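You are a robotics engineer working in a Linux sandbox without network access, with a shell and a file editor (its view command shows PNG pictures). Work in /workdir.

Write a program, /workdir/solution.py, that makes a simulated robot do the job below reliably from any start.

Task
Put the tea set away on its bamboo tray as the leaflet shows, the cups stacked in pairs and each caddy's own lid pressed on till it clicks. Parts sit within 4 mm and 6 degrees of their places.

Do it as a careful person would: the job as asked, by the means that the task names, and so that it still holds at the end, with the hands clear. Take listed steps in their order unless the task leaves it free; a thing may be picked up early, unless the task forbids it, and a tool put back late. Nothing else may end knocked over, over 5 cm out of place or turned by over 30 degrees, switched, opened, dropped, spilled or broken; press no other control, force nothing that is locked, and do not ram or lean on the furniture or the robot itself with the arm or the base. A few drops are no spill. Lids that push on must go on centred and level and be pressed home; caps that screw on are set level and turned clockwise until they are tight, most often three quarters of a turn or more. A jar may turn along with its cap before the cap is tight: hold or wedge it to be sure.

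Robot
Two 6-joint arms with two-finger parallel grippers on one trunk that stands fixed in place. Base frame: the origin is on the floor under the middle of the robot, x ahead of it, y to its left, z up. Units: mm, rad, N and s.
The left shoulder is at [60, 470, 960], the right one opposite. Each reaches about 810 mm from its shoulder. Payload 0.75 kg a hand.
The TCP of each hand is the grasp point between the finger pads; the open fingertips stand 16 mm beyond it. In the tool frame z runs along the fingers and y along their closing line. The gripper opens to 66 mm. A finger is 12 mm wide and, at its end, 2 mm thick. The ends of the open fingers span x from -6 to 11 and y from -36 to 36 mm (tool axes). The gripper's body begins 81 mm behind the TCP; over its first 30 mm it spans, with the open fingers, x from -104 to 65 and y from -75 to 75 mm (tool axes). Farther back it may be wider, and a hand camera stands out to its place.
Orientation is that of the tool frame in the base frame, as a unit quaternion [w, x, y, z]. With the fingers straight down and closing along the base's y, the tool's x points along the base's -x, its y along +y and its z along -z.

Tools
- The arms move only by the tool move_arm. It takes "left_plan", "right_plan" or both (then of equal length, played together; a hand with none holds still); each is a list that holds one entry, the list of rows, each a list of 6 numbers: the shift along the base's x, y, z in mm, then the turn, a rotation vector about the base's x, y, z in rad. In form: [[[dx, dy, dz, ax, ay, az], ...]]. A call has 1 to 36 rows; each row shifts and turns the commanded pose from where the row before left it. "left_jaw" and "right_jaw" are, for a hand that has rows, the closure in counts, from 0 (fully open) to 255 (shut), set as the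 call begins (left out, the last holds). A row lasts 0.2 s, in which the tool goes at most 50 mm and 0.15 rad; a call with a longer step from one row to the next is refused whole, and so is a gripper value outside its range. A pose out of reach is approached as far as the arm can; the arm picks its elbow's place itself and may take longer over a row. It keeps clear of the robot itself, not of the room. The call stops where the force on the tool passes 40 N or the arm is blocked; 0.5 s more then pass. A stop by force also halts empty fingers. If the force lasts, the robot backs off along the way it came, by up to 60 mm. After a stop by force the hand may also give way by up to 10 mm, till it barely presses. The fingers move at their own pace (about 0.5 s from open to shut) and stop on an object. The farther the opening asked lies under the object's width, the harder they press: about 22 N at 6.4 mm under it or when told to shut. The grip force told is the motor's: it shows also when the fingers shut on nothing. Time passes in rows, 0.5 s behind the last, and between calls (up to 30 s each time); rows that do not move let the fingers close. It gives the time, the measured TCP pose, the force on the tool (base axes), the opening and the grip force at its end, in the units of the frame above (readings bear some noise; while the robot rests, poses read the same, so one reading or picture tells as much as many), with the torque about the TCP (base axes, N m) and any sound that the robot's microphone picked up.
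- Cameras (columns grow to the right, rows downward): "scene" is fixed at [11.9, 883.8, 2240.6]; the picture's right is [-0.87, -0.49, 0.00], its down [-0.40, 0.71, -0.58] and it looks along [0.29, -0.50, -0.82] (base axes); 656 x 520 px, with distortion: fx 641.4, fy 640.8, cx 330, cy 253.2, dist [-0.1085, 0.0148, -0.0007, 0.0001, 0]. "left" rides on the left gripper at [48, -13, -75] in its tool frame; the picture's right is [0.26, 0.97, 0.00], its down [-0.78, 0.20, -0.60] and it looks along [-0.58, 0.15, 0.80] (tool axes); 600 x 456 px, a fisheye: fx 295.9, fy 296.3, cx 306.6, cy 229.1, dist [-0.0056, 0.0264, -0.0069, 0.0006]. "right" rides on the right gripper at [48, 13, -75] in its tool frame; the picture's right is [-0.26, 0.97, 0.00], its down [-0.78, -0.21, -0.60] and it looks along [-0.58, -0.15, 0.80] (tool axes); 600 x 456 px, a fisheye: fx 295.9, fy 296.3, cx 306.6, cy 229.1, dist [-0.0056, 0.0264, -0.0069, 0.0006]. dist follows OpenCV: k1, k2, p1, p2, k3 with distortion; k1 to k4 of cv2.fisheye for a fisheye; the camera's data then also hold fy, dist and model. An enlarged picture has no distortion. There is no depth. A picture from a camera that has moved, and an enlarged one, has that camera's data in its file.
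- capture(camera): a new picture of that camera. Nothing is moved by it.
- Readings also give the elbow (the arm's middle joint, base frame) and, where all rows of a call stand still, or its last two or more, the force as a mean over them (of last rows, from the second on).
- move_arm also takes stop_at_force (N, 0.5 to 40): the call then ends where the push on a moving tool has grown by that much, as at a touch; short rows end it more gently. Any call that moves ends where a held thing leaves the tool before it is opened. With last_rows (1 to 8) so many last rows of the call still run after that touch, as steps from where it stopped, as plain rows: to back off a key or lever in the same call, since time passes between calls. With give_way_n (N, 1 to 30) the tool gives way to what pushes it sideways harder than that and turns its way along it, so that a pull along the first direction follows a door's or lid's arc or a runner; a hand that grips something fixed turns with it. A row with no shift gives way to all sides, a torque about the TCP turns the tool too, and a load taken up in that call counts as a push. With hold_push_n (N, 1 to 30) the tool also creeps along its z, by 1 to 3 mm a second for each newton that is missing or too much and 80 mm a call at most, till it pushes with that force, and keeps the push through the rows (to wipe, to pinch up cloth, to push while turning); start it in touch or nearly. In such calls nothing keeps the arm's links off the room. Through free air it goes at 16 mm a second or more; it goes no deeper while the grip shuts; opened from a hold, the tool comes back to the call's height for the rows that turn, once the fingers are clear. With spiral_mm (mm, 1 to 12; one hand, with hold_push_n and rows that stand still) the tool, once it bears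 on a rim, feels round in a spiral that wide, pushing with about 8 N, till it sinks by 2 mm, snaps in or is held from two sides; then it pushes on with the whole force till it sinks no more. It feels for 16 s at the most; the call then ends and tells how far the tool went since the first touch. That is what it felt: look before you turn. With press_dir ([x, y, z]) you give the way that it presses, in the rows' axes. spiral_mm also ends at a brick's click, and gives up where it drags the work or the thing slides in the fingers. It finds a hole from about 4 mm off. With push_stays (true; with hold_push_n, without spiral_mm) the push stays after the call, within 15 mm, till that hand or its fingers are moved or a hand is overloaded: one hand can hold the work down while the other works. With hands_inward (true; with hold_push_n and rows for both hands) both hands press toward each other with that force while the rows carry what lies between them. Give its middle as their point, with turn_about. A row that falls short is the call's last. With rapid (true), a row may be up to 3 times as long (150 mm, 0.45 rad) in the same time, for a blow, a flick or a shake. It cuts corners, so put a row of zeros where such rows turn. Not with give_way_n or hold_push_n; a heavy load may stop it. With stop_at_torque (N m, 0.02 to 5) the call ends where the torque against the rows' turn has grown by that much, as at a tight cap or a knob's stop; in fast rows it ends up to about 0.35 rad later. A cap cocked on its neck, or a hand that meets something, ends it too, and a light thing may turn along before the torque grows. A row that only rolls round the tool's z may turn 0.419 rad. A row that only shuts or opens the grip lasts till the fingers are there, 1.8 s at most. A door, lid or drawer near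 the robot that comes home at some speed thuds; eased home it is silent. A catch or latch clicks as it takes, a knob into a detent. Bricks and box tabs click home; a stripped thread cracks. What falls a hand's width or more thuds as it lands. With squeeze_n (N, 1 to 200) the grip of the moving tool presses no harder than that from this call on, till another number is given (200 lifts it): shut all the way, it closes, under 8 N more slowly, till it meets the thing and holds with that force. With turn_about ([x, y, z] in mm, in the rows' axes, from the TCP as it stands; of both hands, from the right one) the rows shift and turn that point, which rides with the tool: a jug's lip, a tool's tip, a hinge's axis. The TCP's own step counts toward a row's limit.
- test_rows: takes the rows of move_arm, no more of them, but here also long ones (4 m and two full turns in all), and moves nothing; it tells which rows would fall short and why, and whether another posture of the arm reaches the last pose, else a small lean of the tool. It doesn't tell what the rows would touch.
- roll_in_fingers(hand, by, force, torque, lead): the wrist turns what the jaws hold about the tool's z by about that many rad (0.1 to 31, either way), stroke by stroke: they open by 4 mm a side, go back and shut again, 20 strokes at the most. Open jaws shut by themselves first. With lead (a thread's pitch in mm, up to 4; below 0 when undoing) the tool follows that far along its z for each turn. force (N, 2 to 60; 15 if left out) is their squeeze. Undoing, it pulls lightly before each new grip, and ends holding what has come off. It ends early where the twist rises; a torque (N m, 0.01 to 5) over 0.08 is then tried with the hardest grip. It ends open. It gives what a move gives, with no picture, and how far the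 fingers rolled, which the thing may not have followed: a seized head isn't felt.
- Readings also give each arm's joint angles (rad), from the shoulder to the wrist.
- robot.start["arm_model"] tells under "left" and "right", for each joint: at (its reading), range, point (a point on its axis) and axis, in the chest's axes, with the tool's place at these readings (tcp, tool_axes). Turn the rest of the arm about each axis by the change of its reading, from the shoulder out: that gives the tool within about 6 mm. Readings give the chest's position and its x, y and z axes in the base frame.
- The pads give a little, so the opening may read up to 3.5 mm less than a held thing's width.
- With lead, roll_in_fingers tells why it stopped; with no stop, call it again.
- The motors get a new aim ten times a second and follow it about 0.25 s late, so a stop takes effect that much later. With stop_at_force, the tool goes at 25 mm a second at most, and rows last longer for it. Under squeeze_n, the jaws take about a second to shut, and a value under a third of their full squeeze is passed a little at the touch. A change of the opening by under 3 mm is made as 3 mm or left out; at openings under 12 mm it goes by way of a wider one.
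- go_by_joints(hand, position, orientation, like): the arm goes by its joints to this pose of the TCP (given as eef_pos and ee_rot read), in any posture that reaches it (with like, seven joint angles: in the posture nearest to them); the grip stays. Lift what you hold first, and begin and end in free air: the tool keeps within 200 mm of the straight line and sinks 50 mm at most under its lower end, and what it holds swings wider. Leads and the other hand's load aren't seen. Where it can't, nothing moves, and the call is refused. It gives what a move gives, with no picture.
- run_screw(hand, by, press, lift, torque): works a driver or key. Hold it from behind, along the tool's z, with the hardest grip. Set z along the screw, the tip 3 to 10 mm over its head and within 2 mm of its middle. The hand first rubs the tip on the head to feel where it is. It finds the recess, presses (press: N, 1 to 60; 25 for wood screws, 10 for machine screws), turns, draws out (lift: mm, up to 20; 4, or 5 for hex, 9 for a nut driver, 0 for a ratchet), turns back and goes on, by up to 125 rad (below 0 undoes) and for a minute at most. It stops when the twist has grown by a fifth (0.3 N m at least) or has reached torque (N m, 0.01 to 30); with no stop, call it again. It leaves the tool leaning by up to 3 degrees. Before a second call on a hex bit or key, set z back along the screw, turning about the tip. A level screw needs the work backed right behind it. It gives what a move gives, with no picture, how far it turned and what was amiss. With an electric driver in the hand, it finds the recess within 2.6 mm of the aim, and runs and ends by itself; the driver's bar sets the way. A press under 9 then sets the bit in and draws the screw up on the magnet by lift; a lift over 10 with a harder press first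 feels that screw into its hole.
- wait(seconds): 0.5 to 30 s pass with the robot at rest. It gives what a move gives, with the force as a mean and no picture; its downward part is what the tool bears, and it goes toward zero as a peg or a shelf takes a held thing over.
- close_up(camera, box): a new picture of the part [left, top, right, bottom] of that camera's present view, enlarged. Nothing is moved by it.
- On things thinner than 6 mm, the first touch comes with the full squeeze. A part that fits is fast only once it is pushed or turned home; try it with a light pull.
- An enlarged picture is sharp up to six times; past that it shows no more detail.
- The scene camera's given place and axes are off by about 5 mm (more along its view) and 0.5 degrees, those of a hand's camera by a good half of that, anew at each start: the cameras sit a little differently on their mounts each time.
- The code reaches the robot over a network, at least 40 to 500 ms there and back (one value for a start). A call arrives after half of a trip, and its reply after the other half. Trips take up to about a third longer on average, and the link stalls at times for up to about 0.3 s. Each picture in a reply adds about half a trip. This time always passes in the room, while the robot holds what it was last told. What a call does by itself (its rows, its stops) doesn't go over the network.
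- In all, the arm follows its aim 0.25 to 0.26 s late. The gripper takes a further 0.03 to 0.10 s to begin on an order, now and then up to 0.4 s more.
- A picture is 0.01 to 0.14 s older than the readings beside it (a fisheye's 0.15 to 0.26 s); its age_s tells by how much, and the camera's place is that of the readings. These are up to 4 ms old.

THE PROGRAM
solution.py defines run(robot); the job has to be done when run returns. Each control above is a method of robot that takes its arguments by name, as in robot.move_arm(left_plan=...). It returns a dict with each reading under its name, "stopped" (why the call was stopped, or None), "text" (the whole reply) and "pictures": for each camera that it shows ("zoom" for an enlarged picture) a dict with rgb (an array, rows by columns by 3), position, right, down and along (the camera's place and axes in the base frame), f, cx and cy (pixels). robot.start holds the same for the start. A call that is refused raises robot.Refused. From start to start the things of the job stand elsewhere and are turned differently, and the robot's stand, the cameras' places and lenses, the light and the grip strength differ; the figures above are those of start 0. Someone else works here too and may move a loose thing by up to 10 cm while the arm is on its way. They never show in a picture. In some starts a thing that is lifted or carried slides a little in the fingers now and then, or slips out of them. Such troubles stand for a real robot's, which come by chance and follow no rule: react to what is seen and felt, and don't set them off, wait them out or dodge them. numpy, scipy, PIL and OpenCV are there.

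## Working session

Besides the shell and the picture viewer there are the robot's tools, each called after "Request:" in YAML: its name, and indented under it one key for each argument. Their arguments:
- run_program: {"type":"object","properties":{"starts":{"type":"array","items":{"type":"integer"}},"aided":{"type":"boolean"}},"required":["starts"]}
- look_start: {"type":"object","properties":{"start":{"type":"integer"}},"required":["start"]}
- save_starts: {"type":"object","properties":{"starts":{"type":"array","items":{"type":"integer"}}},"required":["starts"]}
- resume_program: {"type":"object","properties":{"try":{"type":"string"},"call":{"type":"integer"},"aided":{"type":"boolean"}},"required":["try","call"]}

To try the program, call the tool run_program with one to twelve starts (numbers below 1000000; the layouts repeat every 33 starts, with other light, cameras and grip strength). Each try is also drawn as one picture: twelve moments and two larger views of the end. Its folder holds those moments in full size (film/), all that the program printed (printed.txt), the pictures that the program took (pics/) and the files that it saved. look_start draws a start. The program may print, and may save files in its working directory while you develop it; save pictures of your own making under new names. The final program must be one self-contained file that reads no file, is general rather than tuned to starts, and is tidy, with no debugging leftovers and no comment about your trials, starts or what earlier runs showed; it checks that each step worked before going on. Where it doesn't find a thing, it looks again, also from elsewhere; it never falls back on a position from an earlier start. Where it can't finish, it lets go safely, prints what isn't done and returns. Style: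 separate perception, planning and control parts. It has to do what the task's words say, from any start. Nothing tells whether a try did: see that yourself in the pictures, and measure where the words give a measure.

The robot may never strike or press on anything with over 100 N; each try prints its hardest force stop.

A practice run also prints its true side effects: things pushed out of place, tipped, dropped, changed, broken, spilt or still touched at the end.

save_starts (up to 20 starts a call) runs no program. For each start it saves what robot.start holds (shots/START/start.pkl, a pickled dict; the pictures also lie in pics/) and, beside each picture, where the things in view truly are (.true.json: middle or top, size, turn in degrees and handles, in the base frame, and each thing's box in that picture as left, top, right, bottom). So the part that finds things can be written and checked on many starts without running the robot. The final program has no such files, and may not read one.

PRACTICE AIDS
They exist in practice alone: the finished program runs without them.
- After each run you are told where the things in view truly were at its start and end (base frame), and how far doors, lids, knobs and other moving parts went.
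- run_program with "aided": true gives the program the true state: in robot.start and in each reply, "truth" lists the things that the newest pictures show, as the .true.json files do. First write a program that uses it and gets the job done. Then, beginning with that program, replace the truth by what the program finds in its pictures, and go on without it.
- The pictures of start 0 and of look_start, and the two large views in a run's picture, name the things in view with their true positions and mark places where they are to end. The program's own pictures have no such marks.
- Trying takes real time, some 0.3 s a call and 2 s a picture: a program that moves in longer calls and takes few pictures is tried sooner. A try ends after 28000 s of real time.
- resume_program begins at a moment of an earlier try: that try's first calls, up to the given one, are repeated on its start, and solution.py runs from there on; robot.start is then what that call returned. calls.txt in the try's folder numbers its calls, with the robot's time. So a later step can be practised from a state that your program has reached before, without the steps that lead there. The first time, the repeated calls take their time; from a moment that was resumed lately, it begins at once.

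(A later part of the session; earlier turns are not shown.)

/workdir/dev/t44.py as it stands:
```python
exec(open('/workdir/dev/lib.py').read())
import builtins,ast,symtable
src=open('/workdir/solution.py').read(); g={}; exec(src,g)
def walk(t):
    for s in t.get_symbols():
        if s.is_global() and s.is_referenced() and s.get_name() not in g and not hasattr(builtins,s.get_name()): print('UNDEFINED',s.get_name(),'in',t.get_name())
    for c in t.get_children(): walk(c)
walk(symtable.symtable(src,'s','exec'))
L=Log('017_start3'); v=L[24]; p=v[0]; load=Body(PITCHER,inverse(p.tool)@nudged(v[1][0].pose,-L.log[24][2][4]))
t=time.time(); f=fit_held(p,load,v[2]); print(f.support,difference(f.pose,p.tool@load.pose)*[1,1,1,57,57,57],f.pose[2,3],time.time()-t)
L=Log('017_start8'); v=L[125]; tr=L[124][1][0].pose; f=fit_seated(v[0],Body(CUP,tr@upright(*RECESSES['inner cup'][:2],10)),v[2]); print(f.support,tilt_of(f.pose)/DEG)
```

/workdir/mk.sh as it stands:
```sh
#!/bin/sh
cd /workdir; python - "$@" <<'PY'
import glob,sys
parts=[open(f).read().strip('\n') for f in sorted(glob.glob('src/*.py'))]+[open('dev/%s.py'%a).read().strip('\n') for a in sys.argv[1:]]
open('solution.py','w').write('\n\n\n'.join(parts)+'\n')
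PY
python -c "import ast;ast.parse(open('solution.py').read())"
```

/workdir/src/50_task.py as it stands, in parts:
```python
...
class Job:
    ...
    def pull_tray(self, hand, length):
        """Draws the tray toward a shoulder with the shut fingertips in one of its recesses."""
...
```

```bash
cd /workdir && cat src/30_plan.py src/32_grasp.py src/34_route.py
```

```text
# ---------------------------------------------------------------- planning

def bearing(hand, point):
    """The direction from the shoulder to a point, seen from above."""
    return np.arctan2(point[..., 1] - SHOULDER[hand][1], point[..., 0] - SHOULDER[hand][0])


def glide(hand, start, end, count):
    """Tool poses, easing in and out, along which the wrist goes straight and the hand turns within its range."""
    wrists = [pose[:3, 3] - WRIST * pose[:3, 2] for pose in (start, end)]
    headings = [bearing(hand, wrist) + wrap(heading_of(pose) - bearing(hand, wrist))
                for pose, wrist in zip((start, end), wrists)]
    first, last = (about_z(-heading) @ pose[:3, :3] for heading, pose in zip(headings, (start, end)))
    tipping = rotation_vector(last @ first.T)
    poses = []
    for part in (1 - np.cos(np.pi * np.arange(1, count + 1) / count)) / 2:
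        axes = about_z(headings[0] + part * (headings[1] - headings[0])) @ rotation(part * tipping) @ first
        poses.append(make_pose(wrists[0] + part * (wrists[1] - wrists[0]) + WRIST * axes[:, 2], axes))
    return np.array(poses)


def lookouts(hand, random=None):
    """Tool poses, high over everything, from which the camera sees this hand's side of the table."""
    side = 1 if hand == "left" else -1
    spots = [(420, 70, 970, 0, 10), (520, 170, 960, 0, 15), (530, 400, 960, 0, 15), (400, 420, 970, 60, 0),
             (400, 330, 970, -70, 0), (280, 400, 970, 0, 0), (290, 130, 970, 0, 0)]
    if random is not None:
        spots += random.uniform((-40, -60, -20, -40, 0), (30, 60, 0, 40, 10), (len(spots), 5))
    return [make_pose((x, side * y, z), hand_axes(side * heading * DEG, lean * DEG)) for x, y, z, heading, lean in spots]


def telling_view(calibration, picture, random):
    """The tool pose, well over the table, from which a picture of the tray would add most to the calibration."""
    model, tray, camera = picture.model, calibration.tray, copy.copy(picture)
    marks = apply(tray, box_corners((-120, 0, 120), (-75, 0, 75), (TRAY_TOP,)))
    best = (-np.inf, None)
    for _ in range(700):
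        heading = bearing(model.hand, tray[:3, 3]) + random.uniform(-1.9, 1.9)
        axes = hand_axes(heading, random.uniform(-15, 40) * DEG)
        sight = axes @ unit([random.uniform(-0.5, -0.1), random.uniform(-0.3, 0.3), 1])
        eye = marks[4] - random.uniform(190, 320) * sight
        tool = make_pose(eye - axes @ model.mount[:3, 3], axes)
        if tool[2, 3] < TABLE_Z + 150 or tool[0, 3] > marks[:, 0].max() - 60 or model.leeway(tool) < 0:
            continue
        camera.place(tool @ model.mount)
        hidden = trace(camera.fingers, camera.eye, unit(marks - camera.eye))[1] >= 0
        if (camera.shows(camera.project(marks)) & ~hidden).sum() >= 7:
            gain = np.linalg.slogdet(calibration.doubt(model.hand, model.joints(tool)) + spread(0.2, 0.002))[1]
            best = max(best, (gain, tool), key=lambda pair: pair[0])
    return best[1]


def views_of(model, point, distance, obstacles, random):
    """Tool poses in free air from which the camera looks down on a point, and its lines of sight."""
    heading, lean, ahead, away = random.uniform((-1.3, -0.2, -0.45, 0.92), (1.3, 0.8, -0.2, 1.08), (200, 4)).T
    axes = hand_axes(bearing(model.hand, point) + heading, lean)
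    sights = unit(axes[..., 2] + ahead[:, None] * axes[..., 0])
    tools = make_pose(point - distance * away[:, None] * sights - axes @ model.mount[:3, 3], axes)
    free = (model.leeway(tools) > 0.02) & (room(obstacles, tools, hand_balls(model.hand, WIDEST)) > 22)
    free &= tools[:, 2, 3] > TABLE_Z + 0.55 * distance
    return tools[free], sights[free]


def tray_views(model, world, random):
    """Tool poses from which the camera looks steeply down on each half of the tray."""
    halves = apply(world.tray, [(-45, 0, TRAY_TOP), (45, 0, TRAY_TOP)])
    options = [views_of(model, middle, 240, world.obstacles(), random) for middle in halves]
    return [tools[np.abs(sights[:, 2] + 0.94).argmin()] for tools, sights in options if len(tools)]


def close_views(model, point, obstacles, random):
    """Tool poses from which the camera looks at a point from three sides, as far as the arm allows."""
    tools, sights = views_of(model, point, 185, obstacles, random)
    wanted = about_z(bearing(model.hand, point) + np.array([-1.6, 0, 1.6])) @ unit([0.75, 0, -1])
    return list(tools[np.unique((sights @ wanted.T).argmax(0))]) if len(tools) else []
SHALLOW_LEANS = [27, 31, 33, 35, 37, 40]    # these go with a higher grip, for tight places
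LEANS = np.r_[SHALLOW_LEANS, -180:-45:7.5, -45:-20:5, -20, -10, 0, 10:51:5, 53, 56, 60:180:7.5] * DEG
SHALLOW = np.arange(len(LEANS))[:, None] < len(SHALLOW_LEANS)
HEADINGS = np.arange(0, 360, 6) * DEG
RELEASE = 9.0                           # by how much the fingers open to let go
SLIDE = 12.0                            # by how much a carried part may slide down unnoticed
RELAY_COST = 3.0                        # of setting a part down on the way and taking it anew


@functools.lru_cache(maxsize=None)
def hand_balls(hand, opening):
    """Rows of x, y, z in the tool frame and radius, which together outline the hand."""
    sections = np.array(FINGER_SECTIONS[::-1], float)
    balls = []
    for z in (16, 12, 8, 4, 0, -5, -10, -16, -23, -31, -40, -50, -62):
        x0, x1, y0, y1 = (np.interp(z, sections[:, 0], column) for column in sections.T[1:])
        balls += [(x, side * (opening / 2 + y), z, 0) for side in (1, -1)
                  for x, y in ((x0, y0), (x1, y0), (x0, y1), (x1, y1), ((x0 + x1) / 2, y0), ((x0 + x1) / 2, y1))]
    balls += [(x, y, -89, 13) for x in (-10, 12) for y in np.linspace(-66, 66, 9)]
    balls += [(x, -14 if hand == "left" else 14, z, 13) for x, z in ((53, -81), (50, -95), (35, -98))]
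    balls += [(x, y, z, 14) for x in (-100, -83, -66) for y in (-10, 10) for z in (-102, -126)]
    return np.array(balls + [(0, 0, z, 42) for z in (-135, -165, -200)])


def part_balls(load):
    """The outline of a held part, like that of the hand, allowing for it to slide down."""
    shape, ring = load.shape, about_z(np.arange(12) * np.pi / 6)[..., 0] * load.shape.radius
    ears = [(x + np.sign(x) * radius, 0, 14 - SLIDE) for x, radius, _ in shape.posts]
    points = np.vstack([ring - SLIDE * UP, ring + shape.height * UP, -SLIDE * UP, ears])
    return np.c_[apply(load.pose, points), np.zeros(len(points))]


def lowest(tools, balls):
    """For each tool pose, the height of the lowest ball over the table."""
    return (apply(tools, balls[:, :3])[..., 2] - balls[:, 3]).min(-1) - TABLE_Z


def room(obstacles, tools, balls):
    """For each tool pose, how far the balls stay from the obstacles; the bulky ones like more room, also from the table."""
    points, bulky = apply(tools, balls[:, :3]), balls[:, 3] > 0
    clearance = np.minimum(obstacles.clearance(points), np.where(bulky, points[..., 2] - TABLE_Z, np.inf)) - balls[:, 3]
    return np.where(bulky, 0.6 * clearance + 1, clearance).min(-1)


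@functools.lru_cache(maxsize=None)
def grasps(shape):
    """The tool poses, in the shape's own frame, that hold it: by lean and by heading."""
    heading, lean = np.meshgrid(HEADINGS, LEANS)
    low, high = shape.grip[0], min(shape.grip[0] + 12, shape.height - 3)
    low, corner = low + SHALLOW * min(7, (shape.height - low) / 2), 5.5 * np.abs(np.sin(lean))
    height = np.where(np.cos(lean) > 0, low + corner, high - corner) + (16 - PINCH[2]) * np.cos(lean)
    axes = hand_axes(heading, lean)
    return make_pose(np.multiply.outer(height, UP) - axes @ PINCH, axes)


def crowding(clearance):
    return np.where(clearance > 1.5, 5 * np.exp(-clearance.clip(0) / 3), np.inf)


@functools.lru_cache(maxsize=None)
def own_costs(shape, hand, opening):
    """What each grasp costs on the shape alone: the fingers keep off a handle, a spout, a lip or the lid under a knob."""
    across, steep = np.sin(HEADINGS) ** 2, np.cos(LEANS)[:, None] > 0.45
    costs = SHALLOW + shape.directed * (0.6 * across + np.where(across < 0.64, 0, np.where(steep, 20, 1)))
    if shape is POT:
        ears = Body(Shape([], POT.reach, POT.height, posts=[post for post in POT.posts if post[0]]), upright(0, 0, 2000))
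        costs = costs + crowding(room(Obstacles([ears]), ears.pose @ grasps(POT), hand_balls(hand, opening)) - 1)
    return np.where(steep | (shape is not POT_LID), costs, np.inf)


def hold_costs(model, tools, obstacles, opening):
    """How awkward each tool pose is to come down to and to leave; infinite where the hand cannot be there."""
    costs, balls = np.full(tools.shape[:-2], np.inf), hand_balls(model.hand, opening)
    usable = (np.abs(lean_of(tools)) < 1.15) & (np.abs(tools[..., 2, 1]) < 0.56)
    leeway = np.zeros(costs.shape)
    leeway[usable] = np.minimum(*(model.leeway(lifted(tools[usable], height)) for height in (-4, 65)))
    tools, lean = tools[leeway > 0], lean_of(tools[leeway > 0])
    off_line = wrap(heading_of(tools) - bearing(model.hand, tools[:, :3, 3]))
    bend = np.maximum(model.joints(tools)[:, 2] - UPPER_ARM_BEND, 0.2)
    costs[leeway > 0] = ((lean / 0.6) ** 2 + (lean < -0.01) * 0.3 + (tools[:, 2, 1] / 0.35) ** 2 + 0.1 * off_line ** 2
                         + 0.5 * np.exp(-leeway[leeway > 0] / 0.1) + 0.15 / bend ** 2
                         + crowding(room(obstacles, tools, balls) * (lowest(tools, balls) > 1.5)))
    return costs


def hold_costs_by_hand(models, body, obstacles, opening):
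    return {hand: hold_costs(model, body.pose @ grasps(body.shape), obstacles, opening) for hand, model in models.items()}


def grasp_costs(models, body, obstacles, opening):
    """For each hand, the cost of each of the body's grasps."""
    return {hand: costs + own_costs(body.shape, hand, opening)
            for hand, costs in hold_costs_by_hand(models, body, obstacles, opening).items()}


def least(costs):
    return min(table.min() for table in costs.values())


def backed(tool, distance):
    """The tool pose drawn upward, square to its closing line."""
    return make_pose(distance * unit(UP - tool[2, 1] * tool[:3, 1])) @ tool


def viewing_pose(model, body, grasp, obstacles):
    """A tool pose near a grasp from which the camera looks down on all of the body."""
    axes = hand_axes(heading_of(grasp), np.arange(0, 51, 10) * DEG)
    tools = make_pose(np.r_[middle_of(body)[:2], top_of(body)] - axes @ (PINCH + 50 * UP), axes)
    costs = hold_costs(model, tools, obstacles, WIDEST + 20)
    return tools[costs.argmin()] if np.isfinite(costs.min()) else backed(grasp, body.shape.height + 35)


@dataclass
class Transfer:
    """A part's way in one hand from where it is to a goal."""
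    cost: float
    hand: str = None
    grasp: np.ndarray = None    # the tool's pose in the part's frame
    goal: np.ndarray = None     # the part's pose there, turned as the hand will hold it
    to_seat: bool = False


def cheapest(transfers):
    return min([Transfer(np.inf), *transfers], key=lambda transfer: transfer.cost)


def cheapest_transfer(shape, goal, picks, places, keep_turn):
    """The best transfer, from each hand's grasp costs at both ends; the goal's turn about its axis may be left free."""
    transfers = []
    for hand in HANDS:
        first, second = picks[hand], 1.5 * places[hand]
        if keep_turn:
            lean, pick = np.unravel_index((first + second).argmin(), first.shape)
            place = pick
        else:
            lean = (first.min(1) + second.min(1)).argmin()
            pick, place = first[lean].argmin(), second[lean].argmin()
        turned = goal @ make_pose(axes=about_z(HEADINGS[place] - HEADINGS[pick]))
        transfers.append(Transfer(first[lean, pick] + second[lean, place], hand, grasps(shape)[lean, pick], turned))
    return cheapest(transfers)


def plan_transfer(models, body, goal, obstacles, picks=None):
    """The next transfer that brings the body to the goal: straight there, or to a free spot to take it anew.

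    Given the costs of picking it up among other obstacles, the transfer is always one to a free spot.
    """
    shape, best = body.shape, Transfer(np.inf)
    places = grasp_costs(models, body.at(goal), obstacles, shape.grip[1] + RELEASE)
    if picks is None:
        picks = grasp_costs(models, body, obstacles, shape.grip[2])
        best = cheapest_transfer(shape, goal, picks, places, shape.directed)
        best.to_seat = True
    if best.cost > RELAY_COST + least(picks) + 1.5 * least(places):
        for spot in free_spots(shape, obstacles):
            there = hold_costs_by_hand(models, body.at(upright(*spot)), obstacles, shape.grip[2])
            for steps in range(len(HEADINGS)) if shape.directed else [0]:
                turned = {hand: np.roll(table, -steps, 1) for hand, table in there.items()}
                first = cheapest_transfer(shape, upright(*spot, HEADINGS[steps]), picks, turned, shape.directed)
                first.cost += (RELAY_COST + cheapest_transfer(shape, goal, turned, places, shape.directed).cost
                               + np.linalg.norm(spot - body.position) / 1000)
                best = cheapest([best, first])
    return best


def choose_transfer(models, world, name):
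    """The next transfer toward a seat. Of several loose parts that fit it, the easiest is given its name."""
    goal = world.tray @ world.seat(name)
    alike = [body for body in world.loose.values() if body.shape is PARTS[name]]
    transfers = {body.name: plan_transfer(models, body, goal, world.obstacles(body.name))
                 for body in [body for body in alike if not stands(body)] or alike}
    best = min(transfers, key=lambda other: transfers[other].cost)
    world.swap_names(name, best)
    return transfers[best]


def plan_righting(models, body, obstacles):
    """The next transfer that stands a toppled part up on a free spot, if need be after laying it down another way."""
    def goals(spots, orientations):
        poses = [resting(shape, spot, axes) for spot in spots for axes in orientations]
        return [(pose, hold_costs_by_hand(models, body.at(pose), obstacles, shape.grip[2])) for pose in poses]

    def transfer(picks, goal, places):
        found = cheapest_transfer(shape, goal, picks, places, False)
        found.cost += np.linalg.norm(goal[:3, 3] - body.position) / 300
        return found

    shape, picks = body.shape, grasp_costs(models, body, obstacles, body.shape.grip[2])
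    spots = sorted(free_spots(shape, obstacles), key=lambda spot: np.linalg.norm(spot - body.position))
    standing_up = goals(spots, [np.eye(3)])
    options = [transfer(picks, *goal) for goal in standing_up]
    if cheapest(options).cost > 12:
        for goal, there in goals(spots[:16], about_z(HEADINGS[::5]) @ about_y(np.pi / 2)):
            options.append(transfer(picks, goal, there))
            options[-1].cost += RELAY_COST + cheapest(transfer(there, *last) for last in standing_up).cost
    return cheapest(options)


def plan_rescue(models, world):
    """A loose part that would be hemmed in by the time of its turn, and a transfer that takes it to a free spot."""
    for name, body in world.loose.items():
        last = [other for other in SEATS if PARTS[other] is body.shape][-1]
        later = world.ahead(last)
        hemmed = Obstacles([other for other in later.bodies() if other is not body], world.clutter)
        picks = grasp_costs(models, body, world.obstacles(name), body.shape.grip[2])
        if least(grasp_costs(models, body, hemmed, body.shape.grip[2])) > least(picks) + 2:
            goal = later.tray @ later.seat(last)
            transfer = plan_transfer(models, body, goal, hemmed, picks)
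            if transfer.cost < plan_transfer(models, body, goal, hemmed).cost:
                return name, transfer
    return None, None


def plan_set_down(model, load, tool, obstacles):
    """The pose on a free spot, near the tool and upright if it can be, in which the hand can leave its load."""
    held = load.at(tool @ load.pose)
    below, spots = np.r_[middle_of(held)[:2], TABLE_Z], free_spots(load.shape, obstacles)
    if spare_room(load.shape, obstacles)[obstacles.clutter.grid.index(below)] > 2:
        spots.append(below)
    squared = about_z(np.arctan2(load.pose[1, 0], load.pose[1, 1]))     # turns the closing line onto the part's y
    best = (np.inf, None)
    for tilt, spot in itertools.product((0, 1, -1, 2), spots):
        goals = resting(load.shape, spot, about_z(HEADINGS) @ about_y(tilt * np.pi / 2) @ squared)
        tools = goals @ inverse(load.pose)
        costs = (hold_costs(model, tools, obstacles, load.shape.grip[1] + RELEASE) + 15 * abs(tilt)
                 + np.linalg.norm(spot - below) / 60 + np.abs(wrap(heading_of(tools) - heading_of(tool))))
        best = min(best, (costs.min(), goals[costs.argmin()]), key=lambda pair: pair[0])
    return best[1]


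def spare_room(shape, obstacles):
    """For each place on the cloth, how much room would be left round a part that stood there."""
    clutter = obstacles.clutter
    return np.minimum(obstacles.clearance(clutter.grid.at(TABLE_Z + 5)) - shape.reach, 3 * (clutter.inland - shape.radius - 4))


def free_spots(shape, obstacles):
    """Places on the cloth, a hand's width apart, with room to set a part down."""
    places, spare, spots = obstacles.clutter.grid.xy, spare_room(shape, obstacles), []
    while spare.max() > 8:
        spot = places.reshape(-1, 2)[spare.argmax()]
        spare[np.linalg.norm(places - spot, axis=-1) < 55] = 0
        spots.append(np.r_[spot, TABLE_Z])
    return spots


def pressing_pose(models, point):
    """The hand, and its pose with the shut fingertips on the point, that can press there most nearly upright."""
    best = (np.inf, None, None)
    for (hand, model), lean in itertools.product(models.items(), np.arange(10, 61, 5) * DEG):
        axes = hand_axes(bearing(hand, point), lean)
        tool = make_pose(point - axes @ FINGERTIP, axes)
        leeway = min(model.leeway(lifted(tool, -10)), model.leeway(lifted(tool, 45)))
        if leeway > 0:
            best = min(best, (lean + np.exp(-leeway / 0.08), hand, tool), key=lambda option: option[0])
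    return best[1:]
FARTHEST_PULL = 40.0    # how far the tray may be moved from where it stood


def drawn_in(model, tool, by):
    """The tool pose drawn level toward the shoulder by this much, or by more if the arm would not reach it."""
    wrist = tool[:3, 3] - WRIST * tool[:3, 2] - apply(model.stand, SHOULDER[model.hand])
    excess = np.hypot(*wrist[:2]) - np.sqrt(max(598.0 ** 2 - wrist[2] ** 2, 0))
    return make_pose(np.r_[-unit(wrist[:2]) * max(by, excess), 0]) @ tool


def plan_route(model, start, end, balls, obstacles):
    """Tool poses to pass on the way: up, across at a height that clears everything, and down to the end."""
    def raised(tool, level):
        return drawn_in(model, lifted(tool, max(level - lowest(tool, balls), 0)), 0)

    best = (-np.inf, None)
    for inward, level in itertools.product((0, 80, 160), range(80, 230, 15)):
        first, last = raised(start, level), raised(end, level)
        stops = [first, drawn_in(model, first, inward), drawn_in(model, last, inward), last]
        poses = np.vstack([glide(model.hand, a, b, 24) for a, b in zip(stops, stops[1:])])
        spare = min(room(obstacles, poses, balls).min() - 16, lowest(poses, balls).min() - 45,
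                    300 * (model.leeway(poses).min() + 0.04))
        best = max(best, (spare, stops), key=lambda pair: pair[0])
        if spare > 0:
            break
    return [*best[1], end]


def seating_cost(models, world, order):
    """The costs of the hands' poses at the seats, if these parts are put away in this order."""
    world, costs = copy.copy(world), []
    for name in order:
        goal = Body(PARTS[name], world.tray @ world.seat(name))
        places = grasp_costs(models, goal, Obstacles(world.on_tray(), world.clutter), goal.shape.grip[1] + RELEASE)
        world.seated = {**world.seated, name: world.seat(name)}
        costs.append(min(least(places), 50))
    return np.array(costs)


def step_order(models, world, names):
    """The parts of one step, first the one whose seat is harder to reach past the other."""
    return min(itertools.permutations(names), key=lambda order: seating_cost(models, world, order).sum())


def worst_seat(models, tray, clutter):
    """The cost of the seat that would be hardest to reach with the tray at this pose."""
    world, worst = World(tray), 0
    world.clutter = clutter
    for step in STEPS:
        worst = max(worst, min(seating_cost(models, world, order).max() for order in itertools.permutations(step)))
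        world.seated.update({name: world.seat(name) for name in step})
    return worst


def pull_on(tray, hand):
    """Of the recess nearest to this hand: a point just over its middle, its radius, and the way to the shoulder."""
    recesses = [(apply(tray, (x, y, RECESS_FLOOR + 5)), radius) for x, y, radius in RECESSES.values()]
    middle, radius = min(recesses, key=lambda recess: np.linalg.norm(recess[0] - SHOULDER[hand]))
    return middle, radius, unit((SHOULDER[hand] - middle) * [1, 1, 0])


def pulled(tray, hand, length):
    """The tray's pose after such a pull; it slides and turns as its friction on the cloth has it."""
    middle, _, way = pull_on(tray, hand)
    lever = (middle - tray[:3, 3]) * [1, 1, 0]
    turn = np.cross(lever, length * way) / (TRAY_HALF @ TRAY_HALF / 3 + lever @ lever)
    return nudged(tray, np.r_[length * way - np.cross(turn, lever), turn])


def plan_pulls(models, world):
    """Pulls, each a hand and a length, that draw the empty tray a little nearer if a seat is out of easy reach."""
    best = (0 if world.seated else worst_seat(models, world.tray, world.clutter) - 0.5, [])
    corners = np.array([(-1, -1), (1, -1), (1, 1), (-1, 1)]) * TRAY_HALF
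    outline = sampled_lines(*(np.c_[ends, np.full(4, 5)] for ends in (corners, np.roll(corners, 1, 0))), 10)[0]
    obstacles = Obstacles(world.loose.values(), world.clutter)
    for count, length in ((2, 25), (2, 18), (1, 36), (1, 22)) if best[0] > 3.5 else ():
        for hands in itertools.permutations(HANDS, count):
            tray, spare = world.tray, np.inf
            for hand in hands:
                tray = pulled(tray, hand, length)
                spare = min(spare, obstacles.clearance(apply(tray, outline)).min())
            if spare > 6 and np.linalg.norm(tray[:3, 3] - world.first_tray[:3, 3]) < FARTHEST_PULL:
                best = min(best, (worst_seat(models, tray, world.clutter), [(hand, length) for hand in hands]))
    return best[1]
```

```bash
cd /workdir && cat src/40_control.py src/26_parts.py src/25_find.py; cat dev/h.py; cat dev/sum.py
```

```text
# ----------------------------------------------------------------- control

FRICTION = np.array([3, 15, 5, 3, 2.5, 3]) * 1e-3     # by how much a moving joint trails its command
EAGER = np.array([6, 10, 1, 1, 1, 1])                 # how fast that is made up for when the joint turns back
STIFFNESS = np.array([43, 265, 227, 78, 37, 10]) * 1e3
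PARKED = np.array([1.0, -0.7, 2.2, 0, 1.6, 0])
MOST_ROWS = 36


class Stopped(Exception):
    """A move ended early."""


def told_tool(reply, hand):
    return make_pose(reply[hand + "_eef_pos"], Rotation.from_quat(np.roll(reply[hand + "_ee_rot"], -1)).as_matrix())


def told_camera(data):
    return make_pose(data["position"], rotation(rotation_vector(np.c_[data["right"], data["down"], data["along"]])))


class Arm:
    """Moves one arm by its readings. Poses are true ones, as far as its model knows."""

    def __init__(self, robot, hand):
        self.robot, self.hand = robot, hand
        self.model = ArmModel(hand, inverse(told_tool(robot.start, hand)) @ told_camera(robot.start["pictures"][hand]))
        self.load, self.heard = None, ""      # the part that it holds, with its pose in the tool frame
        self.read(robot.start)
        self.forget_command()

    def read(self, reply):
        self.reply, self.q = reply, joints_for(self.hand, told_tool(reply, self.hand))
        self.opening = reply[self.hand + "_grip_width"]
        self.heard += reply.get("heard") or ""

    @property
    def tool(self):
        return self.model.tool(self.q)

    @property
    def pull(self):
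        """How far each joint's command seems to lie beyond it, apart from droop."""
        return self.command + droop(self.hand, self.q) - self.q

    def forget_command(self):
        """The robot does not tell the pose that it is commanded to; this is a first guess at it."""
        self.command, self.slack, self.doubt = self.q - droop(self.hand, self.q), np.zeros(6), spread(5, 0.015)

    def learn_command(self, before):
        """Corrects the guess at the command after a move through free air: joints that moved trail by their friction."""
        moved = (self.q - before) * np.sign(self.slack) > 0.004
        length = np.linalg.norm(tool_at(self.hand, self.q)[:3, 3] - tool_at(self.hand, before)[:3, 3])
        self.doubt = self.doubt + spread(0.25, 0.0015) * (1 + length / 30)
        joints = np.linalg.inv(joint_motions(self.hand, self.command, tool_at(self.hand, self.command)[:3, 3]))
        noise = np.diag(np.where(moved, 0.002, 0.001 + 0.6 * FRICTION) ** 2) + joints @ spread(0.3, 0.002) @ joints.T
        gain = self.doubt @ joints.T @ np.linalg.inv(joints @ self.doubt @ joints.T + noise)
        step = gain @ (self.slack - self.pull)
        self.command = joints_for(self.hand, nudged(tool_at(self.hand, self.command), step))
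        self.doubt = self.doubt - gain @ joints @ self.doubt
        self.slack = np.where(moved, self.slack, (self.slack + np.clip(self.pull, -FRICTION, FRICTION)) / 2)

    def look(self):
        reply = self.robot.capture(camera=self.hand)
        data, self.heard = reply["pictures"][self.hand], self.heard + (reply.get("heard") or "")
        self.q = joints_for(self.hand, told_camera(data) @ inverse(self.model.told_mount))
        return Picture(data, self.model, self.q, self.opening)

    def send(self, commands, opening=None, **options):
        """Plays joint commands, one a row or more where the step is long."""
        poses, rows = [tool_at(self.hand, q) for q in [self.command, *commands]], []
        for before, after in zip(poses, poses[1:]):
            step = difference(after, before)
            pieces = int(max(np.linalg.norm(step[:3]) / 48, np.linalg.norm(step[3:]) / 0.145)) + 1
            rows += [(step / pieces).tolist()] * pieces
        if opening is not None:
            options[self.hand + "_jaw"] = int(np.clip(round(255 * (1 - opening / WIDEST)), 0, 255))
        for first in range(0, len(rows), MOST_ROWS):
            self.read(self.robot.move_arm(**{self.hand + "_plan": [rows[first:first + MOST_ROWS]]}, **options))
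            if self.reply["stopped"]:
                self.forget_command()
                self.command = self.q
                raise Stopped(self.reply["stopped"])
        self.command = commands[-1]

    def follow(self, path, free=True, **options):
        """Takes the joints along a path, making up for droop and friction."""
        commands, start = [], self.q
        for last, q in zip([start, *path], path):
            self.slack = np.clip(self.slack + EAGER * (q - last), -FRICTION, FRICTION)
            commands.append(q - droop(self.hand, q) + self.slack)
        self.send(commands, **options)
        if free:
            self.learn_command(start)

    def move(self, stops, pace=35.0, **options):
        """Glides from pose to pose at no more than pace mm a row."""
        path, start = [], self.tool
        for stop in stops:
            turn = np.abs(self.model.joints(stop) - self.model.joints(start)).max()
            length = max(np.linalg.norm(stop[:3, 3] - start[:3, 3]), 300 * turn * (pace > 15))
            if length > 1 or stop is stops[-1]:
                path += list(self.model.joints(glide(self.hand, start, stop, int(1.6 * length / pace) + 1)))
                start = stop
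        self.follow(path, **options)

    def settle(self, goal, held=np.eye(4), aside=0.6, height=2.0):
        """Trims the joints till a frame that the tool carries is at the goal; the shoulder turns back only if it must."""
        for attempt in range(8):
            allowed = np.array([aside, aside, height, 0.02, 0.02, 0.02]) * (1 + attempt / 8)
            now = self.tool @ held
            miss = difference(goal, now) / allowed
            if max(np.hypot(*miss[:2]), *np.abs(miss[2:])) < 1:
                return
            motions = joint_motions(self.hand, self.q + self.model.offsets, now[:3, 3]) / allowed[:, None]
            for shoulder in (1e-5, 0.05):
                ease = np.diag(np.array([0.05, shoulder, 0.02, 0.02, 0.02, 0.02]) ** -2.0)
                step = np.linalg.solve(motions.T @ motions + ease, motions.T @ miss)
                if np.abs(miss - motions @ step).max() < 0.6:
                    break
            self.follow([self.q + step])

    def bear_down(self, force, point, rest):
        """Pushes straight down with about this force at a point, by commanding the soft joints past their rest."""
        torques = -force * joint_motions(self.hand, rest + self.model.offsets, point)[2]
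        self.slack = FRICTION * np.tanh(torques / 800)
        command = rest - droop(self.hand, rest) + torques / STIFFNESS + self.slack
        self.send([self.command + (command - self.command) * part for part in (1 / 3, 2 / 3, 1, 1)])

    def relax(self):
        self.bear_down(0, np.zeros(3), self.q)

    def rise(self, height, **options):
        self.move([drawn_in(self.model, lifted(self.tool, height), 0)], 12, **options)

    def set_opening(self, opening):
        self.send([self.command] * 4, opening)

    def grip(self, body):
        """Shuts the fingers on a body, which centres it between them."""
        self.load = body.at(inverse(self.tool) @ body.pose)
        self.load.pose[1, 3] -= (self.load.position + self.load.pose[:3, 2] * body.shape.grip[0])[1]
        self.set_opening(0)

    def holds(self):
        """Whether the fingers stand as far apart as the load is wide."""
        return abs(self.opening - self.load.shape.grip[1] + 1.5) < 4

    def parked_pose(self):
        return self.model.tool(PARKED * [-1 if self.hand == "left" else 1, 1, 1, 1, 1, 1])
def rim_votes(pictures, grid, rim):
    """For each place, how well the pictures agree that a rim of this height and these radii stands over it."""
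    window = Grid((-30, -30), (30.1, 30.1), grid.step)
    x, y = np.moveaxis(window.xy, -1, 0)
    ring = sum(np.exp(-((np.hypot(x, y) - radius) / 1.8) ** 2) for radius in rim[1:])
    ring, doubled = ring / ring.sum(), 2 * np.arctan2(y, x)
    along, across, weight = np.zeros((3, *grid.shape), np.float32)
    for picture in pictures:
        near = np.linalg.norm(grid.xy - picture.eye[:2], axis=-1) < 1.7 * (picture.eye[2] - TABLE_Z - rim[0])
        if not near.any():
            continue
        box = tuple(slice(index.min(), index.max() + 1) for index in np.nonzero(near))
        colours, seen = picture.look_at(grid.at(TABLE_Z + rim[0])[box])
        seen &= near[box]
        dx, dy = (cv2.Sobel(colours, -1, *order, ksize=1) for order in ((0, 1), (1, 0)))
        scale = seen / ((dx ** 2 + dy ** 2).sum(-1) + 25 ** 2)
        along[box] += scale * (dx ** 2 - dy ** 2).sum(-1)
        across[box] += scale * (2 * dx * dy).sum(-1)
        weight[box] += seen
    votes = correlate(along, ring * np.cos(doubled)) + correlate(across, ring * np.sin(doubled))
    return votes / (correlate(weight, ring) + 0.5)


def peaks(votes, grid, count):
    tops = (votes >= cv2.dilate(votes, np.ones((9, 9)))) & (votes > 0.12)
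    return grid.xy[tops][np.argsort(-votes[tops])[:count]]


def body_pixels(picture, body, others):
    """The colours seen and the colours expected at points spread over what shows of a body, and its share in view."""
    reach = body.shape.reach + body.shape.height / 2
    offsets = Grid((-reach, -reach), (reach, reach), reach / 14).at(0).reshape(-1, 3)
    middle = middle_of(body)
    rays = unit(middle + offsets @ turn_between(UP, unit(middle - picture.eye)).T - picture.eye)
    pixels = picture.project(picture.eye + rays)
    whole = trace([body], picture.eye, rays)[1] == 0
    _, owner, _, expected = trace([body, *picture.fingers, *others], picture.eye, rays)
    shown = (owner == 0) & picture.shows(pixels)
    return sample(picture.blurred(0.7), pixels[shown]), expected[shown], shown.sum() / max(whole.sum(), 1)


def redness(colours):
    return (colours[:, 0] - colours[:, 1]) / (colours[:, 0] + colours[:, 1] + 20)


def wrong_colour(picture, body, others):
    """By how much the body's hue in the picture misses its own, allowing for glare: 0 to about 0.6."""
    seen, expected, _ = body_pixels(picture, body, others)
    expected = np.nan_to_num(expected, nan=100) if np.isnan(body.shape.solids[0][0].colours).all() else expected
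    known = ~np.isnan(expected[:, 0])
    if known.sum() < 5:
        return 0.0
    found, own = np.median(redness(seen[known])), np.median(redness(expected[known]))
    low, high = sorted((0.5 * own, 1.2 * own))
    return max(low - 0.04 - found, found - high - 0.04, 0.0)


def best_pictures(pictures, body, others, count):
    """The pictures that show most of the body, large and from well above."""
    def worth(picture):
        sight = unit(picture.eye - body.position)
        return picture.pixels_per_mm(body.position) * sight[2] * picture.shows(picture.project(body.position + 20 * UP))

    near = [picture for picture in sorted(pictures, key=worth, reverse=True)[:3 * count] if worth(picture) > 0.25]
    worths = [worth(picture) * body_pixels(picture, body, others)[2] ** 3 for picture in near]
    return [near[k] for k in np.argsort(worths)[::-1][:count] if worths[k] > 0.08]


def find_turn(pictures, body, others):
    """The body turned about its axis so that its handle, spout or lip lies where the pictures show it."""
    def score(turn):
        turned, total = body.at(body.pose @ upright(0, 0, 0, turn)), 0.0
        for picture in pictures:
            edges = visible_edges(picture, [turned], others, 2.5)
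            edges = edges[np.hypot(*apply(inverse(turned.pose), edges.points)[:, :2].T) > body.shape.radius + 1.2]
            if len(edges):
                pixels, normals = edges.in_picture(picture)
                total += edge_scores(picture, edges, pixels[:, None], normals, 1.0).sum() / (len(edges) + 6)
        return total

    turn = max(np.arange(0, 360, 10) * DEG, key=score)
    return body.at(body.pose @ upright(0, 0, 0, max(turn + np.arange(-6, 7, 3) * DEG, key=score)))


def standing(shift, turn=1e-4):
    """The covariance of a thing that stands level at a known height."""
    return spread((shift, shift, 0.3), (0.002, 0.002, turn))


def examine(pictures, body, others):
    """The body fitted to the best of the pictures, and how well they bear it out (up to 1)."""
    pictures, scores, places = best_pictures(pictures, body, others, 3), [], []
    if body.shape.directed and pictures:
        body = find_turn(pictures, body, others)
    for picture in pictures:
        fit = fit_pose(picture, [body], others, standing(2, 3 * DEG if body.shape.directed else 1e-4), wide=False)
        scores.append(fit.support - 1.5 * wrong_colour(picture, body.at(fit.pose), others))
        places.append(difference(fit.pose, body.pose) * [1, 1, 0, 0, 0, 1])
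    if not pictures:
        return body, 0.0
    return body.at(nudged(body.pose, np.median(places, axis=0))), np.mean(scores)


def find_parts(pictures, names, known, area=WORKSPACE):
    """The named parts, standing on the table clear of the known bodies, as far as the pictures show them."""
    grid, trials = Grid(*area, 2.5), []
    free = Obstacles(known).clearance(grid.at(TABLE_Z + 5)) > 14
    votes = {rim: rim_votes(pictures, grid, rim) * free for rim in {PARTS[name].rim for name in names}}
    for shape in dict.fromkeys(PARTS[name] for name in names):
        alike = sum(part.rim == shape.rim for part in PARTS.values())
        for x, y in peaks(votes[shape.rim], grid, alike + (1 if shape.directed else 3)):
            body, score = examine(pictures, Body(shape, upright(x, y, TABLE_Z)), known)
            trials.append((score + 0.7 * votes[shape.rim][grid.index(np.array([x, y]))], score, body))
    found = {}
    for _, score, body in sorted(trials, key=lambda trial: -trial[0]):
        name = next((name for name in names if name not in found and PARTS[name] is body.shape), None)
        apart = all(np.linalg.norm(body.position - other.position) > 38 for other in found.values())
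        if name and apart and score > 0.4:
            found[name] = Body(body.shape, body.pose, name)
    return found
class Grid:
    """Points on a level, a step apart; the first index runs along x and the second along y."""

    def __init__(self, low, high, step):
        self.low, self.step = np.array(low, float), step
        self.xy = np.stack(np.meshgrid(*(np.arange(a, b, step) for a, b in zip(low, high)), indexing="ij"), -1)
        self.shape = self.xy.shape[:2]

    def at(self, z):
        return np.dstack([self.xy, np.full(self.shape, z)])

    def index(self, points):
        cell = np.round((points[..., :2] - self.low) / self.step).astype(int)
        return np.clip(cell[..., 0], 0, self.shape[0] - 1), np.clip(cell[..., 1], 0, self.shape[1] - 1)


WORKSPACE = (180, -560), (940, 720)


def correlate(image, kernel):
    return cv2.filter2D(np.float32(image), -1, np.float32(kernel), borderType=cv2.BORDER_CONSTANT)


def is_bamboo(colours):
    red, green, blue = np.moveaxis(colours, -1, 0)
    return (red > 1.08 * green) & (green > 1.25 * blue) & (green > 0.68 * red)


def is_cloth(colours):
    red, green, blue = np.moveaxis(colours, -1, 0)
    return (green > 1.17 * red) & (green > 1.15 * blue) & (green < 1.55 * red) & (green < 1.55 * blue) & (green > 30)


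def guess_tray(picture):
    """The tray's rough pose, up to half a turn, from where the picture shows bamboo."""
    grid, window = Grid(*WORKSPACE, 6), Grid((-180, -180), (181, 181), 6)
    colours, seen = picture.look_at(grid.at(TABLE_Z + TRAY_TOP), sigma=1.8)
    bamboo = is_bamboo(colours) & seen
    best = (0, None)
    for yaw in np.arange(0, np.pi, 4 * DEG):
        beyond = (np.abs(window.xy @ about_z(yaw)[:2, :2]) - TRAY_HALF).max(-1)
        inside, around = np.clip(0.5 - beyond / 16, 0, 1), beyond < 30
        score = correlate(bamboo, 2 * inside - around) - 0.5 * correlate(seen & ~bamboo, inside)
        if score.max() / inside.sum() > max(best[0], 0.15):
            best = (score.max() / inside.sum(), upright(*grid.xy.reshape(-1, 2)[score.argmax()], TABLE_Z, yaw))
    return best[1]


def find_tray(picture, world):
    """The fit of the tray, with what is seated on it, where nothing is known of its place."""
    guess, covariance = guess_tray(picture), spread((10, 10, 25), 4 * DEG)
    if guess is None:
        return Fit(None, covariance)
    fits = [fit_pose(picture, world.on_tray(guess @ upright(0, 0, 0, turn)), [], covariance) for turn in (0, np.pi)]
    fits += [fit_pose(picture, world.on_tray(fit.pose), [], covariance) for fit in fits]
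    return max(fits, key=lambda fit: fit.support)


READING_NOISE = spread(0.3, 0.0012)


class Calibration:
    """Fits both arms' models and the tray's place to what the hands' cameras have seen of the tray."""

    def __init__(self, models):
        self.models, self.sightings, self.tray = models, [], None
        self.belief = np.diag(np.r_[ArmModel.SPREAD, ArmModel.SPREAD, 1e3, 1e3, 10] ** -2.0)
        self.covariance = np.linalg.inv(self.belief)

    def gradient(self, hand, q):
        """How the tray's pose, as this camera would find it, strays with the unknowns: 6 by 39."""
        model, rows, first = self.models[hand], np.zeros((6, 39)), 18 * HANDS.index(hand)
        rows[:, first:first + 18] = -carried(self.tray[:3, 3] - model.camera(q)[:3, 3]) @ model.camera_gradient(q)
        rows[[0, 1, 5], [36, 37, 38]] = 1
        return rows

    def doubt(self, hand, q):
        """The covariance of the tray's pose in a picture yet to be taken."""
        rows = self.gradient(hand, q)
        return rows @ self.covariance @ rows.T + READING_NOISE

    def add(self, picture, fit):
        self.sightings.append((picture.model.hand, picture.q, inverse(picture.pose) @ fit.pose, fit.covariance))
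        if self.tray is None:
            self.tray = levelled(fit.pose)
        for _ in range(5):
            information = self.belief.copy()
            pull = -self.belief @ np.r_[(*(self.models[hand].values for hand in HANDS), np.zeros(3))]
            for hand, q, seen, covariance in self.sightings:
                miss = difference(self.models[hand].camera(q) @ seen, self.tray)
                rows, weight = self.gradient(hand, q), np.linalg.inv(covariance + READING_NOISE)
                weight /= np.sqrt(1 + miss @ weight @ miss / 12)
                information += rows.T @ weight @ rows
                pull += rows.T @ weight @ miss
            self.covariance = np.linalg.inv(information)
            step = self.covariance @ pull
            for hand, change in zip(HANDS, step[:36].reshape(2, 18)):
                self.models[hand].set(self.models[hand].values + change)
            self.tray = nudged(self.tray, np.r_[step[36:38], 0, 0, 0, step[38]])


# ---- development harness
import pickle, time, traceback
LOG, TXT, RAW = [], [], {}
_run = run
def _f(v):
    if isinstance(v, Fit): return 'sup %.2f n %d' % (v.support, v.count)
    if isinstance(v, Transfer): return '%s lean %d cost %.1f goal %s' % (v.hand, 0 if v.grasp is None else round(np.arctan2(-v.grasp[2, 0], -v.grasp[2, 2]) / DEG), v.cost, None if v.goal is None else v.goal[:3, 3].round())
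    if isinstance(v, np.ndarray) and v.shape == (6,): return '[%.1f %.1f %.1f | %.1f %.1f %.1f]' % (*v[:3], *(v[3:] / DEG))
    if isinstance(v, float): return '%.1f' % v
    if isinstance(v, (Picture, Arm)) or isinstance(v, list) and (not v or isinstance(v[0], (Body, Picture))): return ''
    return str(v)
def _p(v):
    if isinstance(v, Picture): return ('pic', v.number, v.model.hand, v.q, v.opening, v.model.values)
    if isinstance(v, Body): return ('body', v.name, v.pose, next((n for n in PARTS if PARTS[n] is v.shape), 'tray'))
    if isinstance(v, Arm): return ('arm', v.hand, v.q, v.command, v.slack)
    if isinstance(v, (Fit, Transfer)): return dict(v.__dict__)
    if isinstance(v, list): return [_p(x) for x in v]
    return v
def note(tag, *values):
    LOG.append((tag, CALLS[0], [_p(v) for v in values]))
    TXT.append('%d #%d %s %s' % (len(LOG) - 1, CALLS[0], tag, ' '.join(filter(None, map(_f, values)))))
CALLS = [0]; MOVES = []
_look, _send = Arm.look, Arm.send
def look(self):
    p = _look(self); p.number = len(RAW) - 1; return p
def send(self, commands, opening=None, **o):
    q0, c0 = self.q, self.command
    try: _send(self, commands, opening, **o)
    finally: MOVES.append((CALLS[0], self.hand, q0, c0, np.array(commands), self.q, self.slack, opening, o, self.opening, self.reply[self.hand + '_wrist_force']))
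Arm.look, Arm.send = look, send
class Spy:
    def __init__(s, robot): s.robot, s.start, s.Refused = robot, robot.start, robot.Refused
    def __getattr__(s, name):
        def call(**k):
            r = getattr(s.robot, name)(**k); CALLS[0] += 1
            if name == 'capture':
                d = dict(r['pictures'][k['camera']]); d['rgb'] = cv2.imencode('.jpg', d['rgb'], [1, 97])[1]; d['truth'] = r.get('truth'); RAW[len(RAW)] = d
            extra = {a: b for a, b in r.items() if not a.startswith(('left', 'right', 'chest', 'time', 'text', 'pictures', 'truth', 'taken')) and b}
            extra = {a: b for a, b in extra.items() if not a.startswith(('stops so', 'stopped in'))}
            if extra: note('reply', str(extra), r.get('time'))
            return r
        return call
def run(robot):
    t = time.process_time()
    try: _run(Spy(robot))
    except Exception: TXT.append(traceback.format_exc()); print(TXT[-1][-200:])
    finally:
        mounts = {h: inverse(told_tool(robot.start, h)) @ told_camera(robot.start['pictures'][h]) for h in HANDS}
        pickle.dump(dict(log=LOG, raw=RAW, moves=MOVES, mounts=mounts), open('log.pkl', 'wb'))
        open('notes.txt', 'w').write('\n'.join(TXT) + '\n')
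        print('calls', CALLS[0], 'pics', len(RAW), 'cpu %.0f' % (time.process_time() - t), 'MB', __import__('resource').getrusage(0).ru_maxrss // 1000)
import sys,glob,pickle,collections,numpy as np
np.set_printoptions(precision=2,suppress=True,linewidth=170)
exec(open('/workdir/dev/lib.py').read())
acc=collections.defaultdict(list)
for d in sorted(sum([glob.glob('/workdir/runs/%s_start*/log.pkl'%r) for r in sys.argv[1:]],[])):
    log=pickle.load(open(d,'rb'))['log']; s=d.split('/')[-2]; ev=[]; name=''; ent=0
    for i,(t,c,v) in enumerate(log):
        if t=='plan': name=v[0]; ent=0
        if t in('locate','in hand','seated','tray'):
            acc[t,v[1][0][3]].append(v[3]['support'])
            if v[3]['support']<0.4 and t!='tray': ev.append('%d:%s %s sup%.2f'%(i,t,name,v[3]['support']))
        if t=='in hand' and np.linalg.norm(v[4]*[1,1,1,30,30,30])>3.5: ev.append('%d:slide %s %s'%(i,name,(v[4]*[1,1,1,57,57,57]).round().astype(int)))
        if t=='locate' and v[5]>150: ev.append('%d:strange %d'%(i,v[5]))
        if t=='spot' and v[3]>150: ev.append('%d:spot %d'%(i,v[3]))
        if t=='entered':
            ent+=1; acc['enter',''].append(v[1][2]<-2.5)
            if ent==3: ev.append('%d:3rd entry %s'%(i,name))
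        if t=='borne' and v[1]==6: ev.append('%d:borne6 %s %.1f'%(i,name,v[2][2]))
        if t=='seated' and (v[5]>3 or v[4][2]>2.5 or np.hypot(*v[4][:2])>2.7): ev.append('%d:seat %s %s tilt %.0f'%(i,name,v[4][:3].round(1),v[5]))
        if t=='review':
            acc['review',v[1]].append(v[2])
            if v[1] and v[2]<0.42 or not v[1] and v[2]>0.25: ev.append('%d:review %s %s %.2f'%(i,v[0],v[1],v[2]))
        if t=='press' and (i+1==len(log) or log[i+1][0]!='press'): acc['press',''].append(v[1])
        if t in('mishap','aside'): ev.append('%d:%s %s'%(i,t.upper(),v[0][:50]))
        if t=='stock' and v[2]: ev.append('%d:MISSING %s'%(i,v[2]))
    print(s,'; '.join(ev))
for k in (('enter',''),('press',''),('review',True),('review',False)):
    if acc[k]: print(k,len(acc[k]),'mean %.2f'%np.mean(acc[k]),np.percentile(np.array(acc[k],float),[0,10,50,90,100]))
```

```bash
cd /workdir
./mk.sh h && python dev/t44.py 2>&1 | tail -5; cp -r src bak/src_022
```

```text
UNDEFINED y1 in top
UNDEFINED x in top
UNDEFINED y in top
0.6904216874418769 [  0.38  -0.16 -23.35   1.5    0.56   2.08] 745.8230579702791 0.8388559818267822
0.774590118819244 10.178647399127877
```

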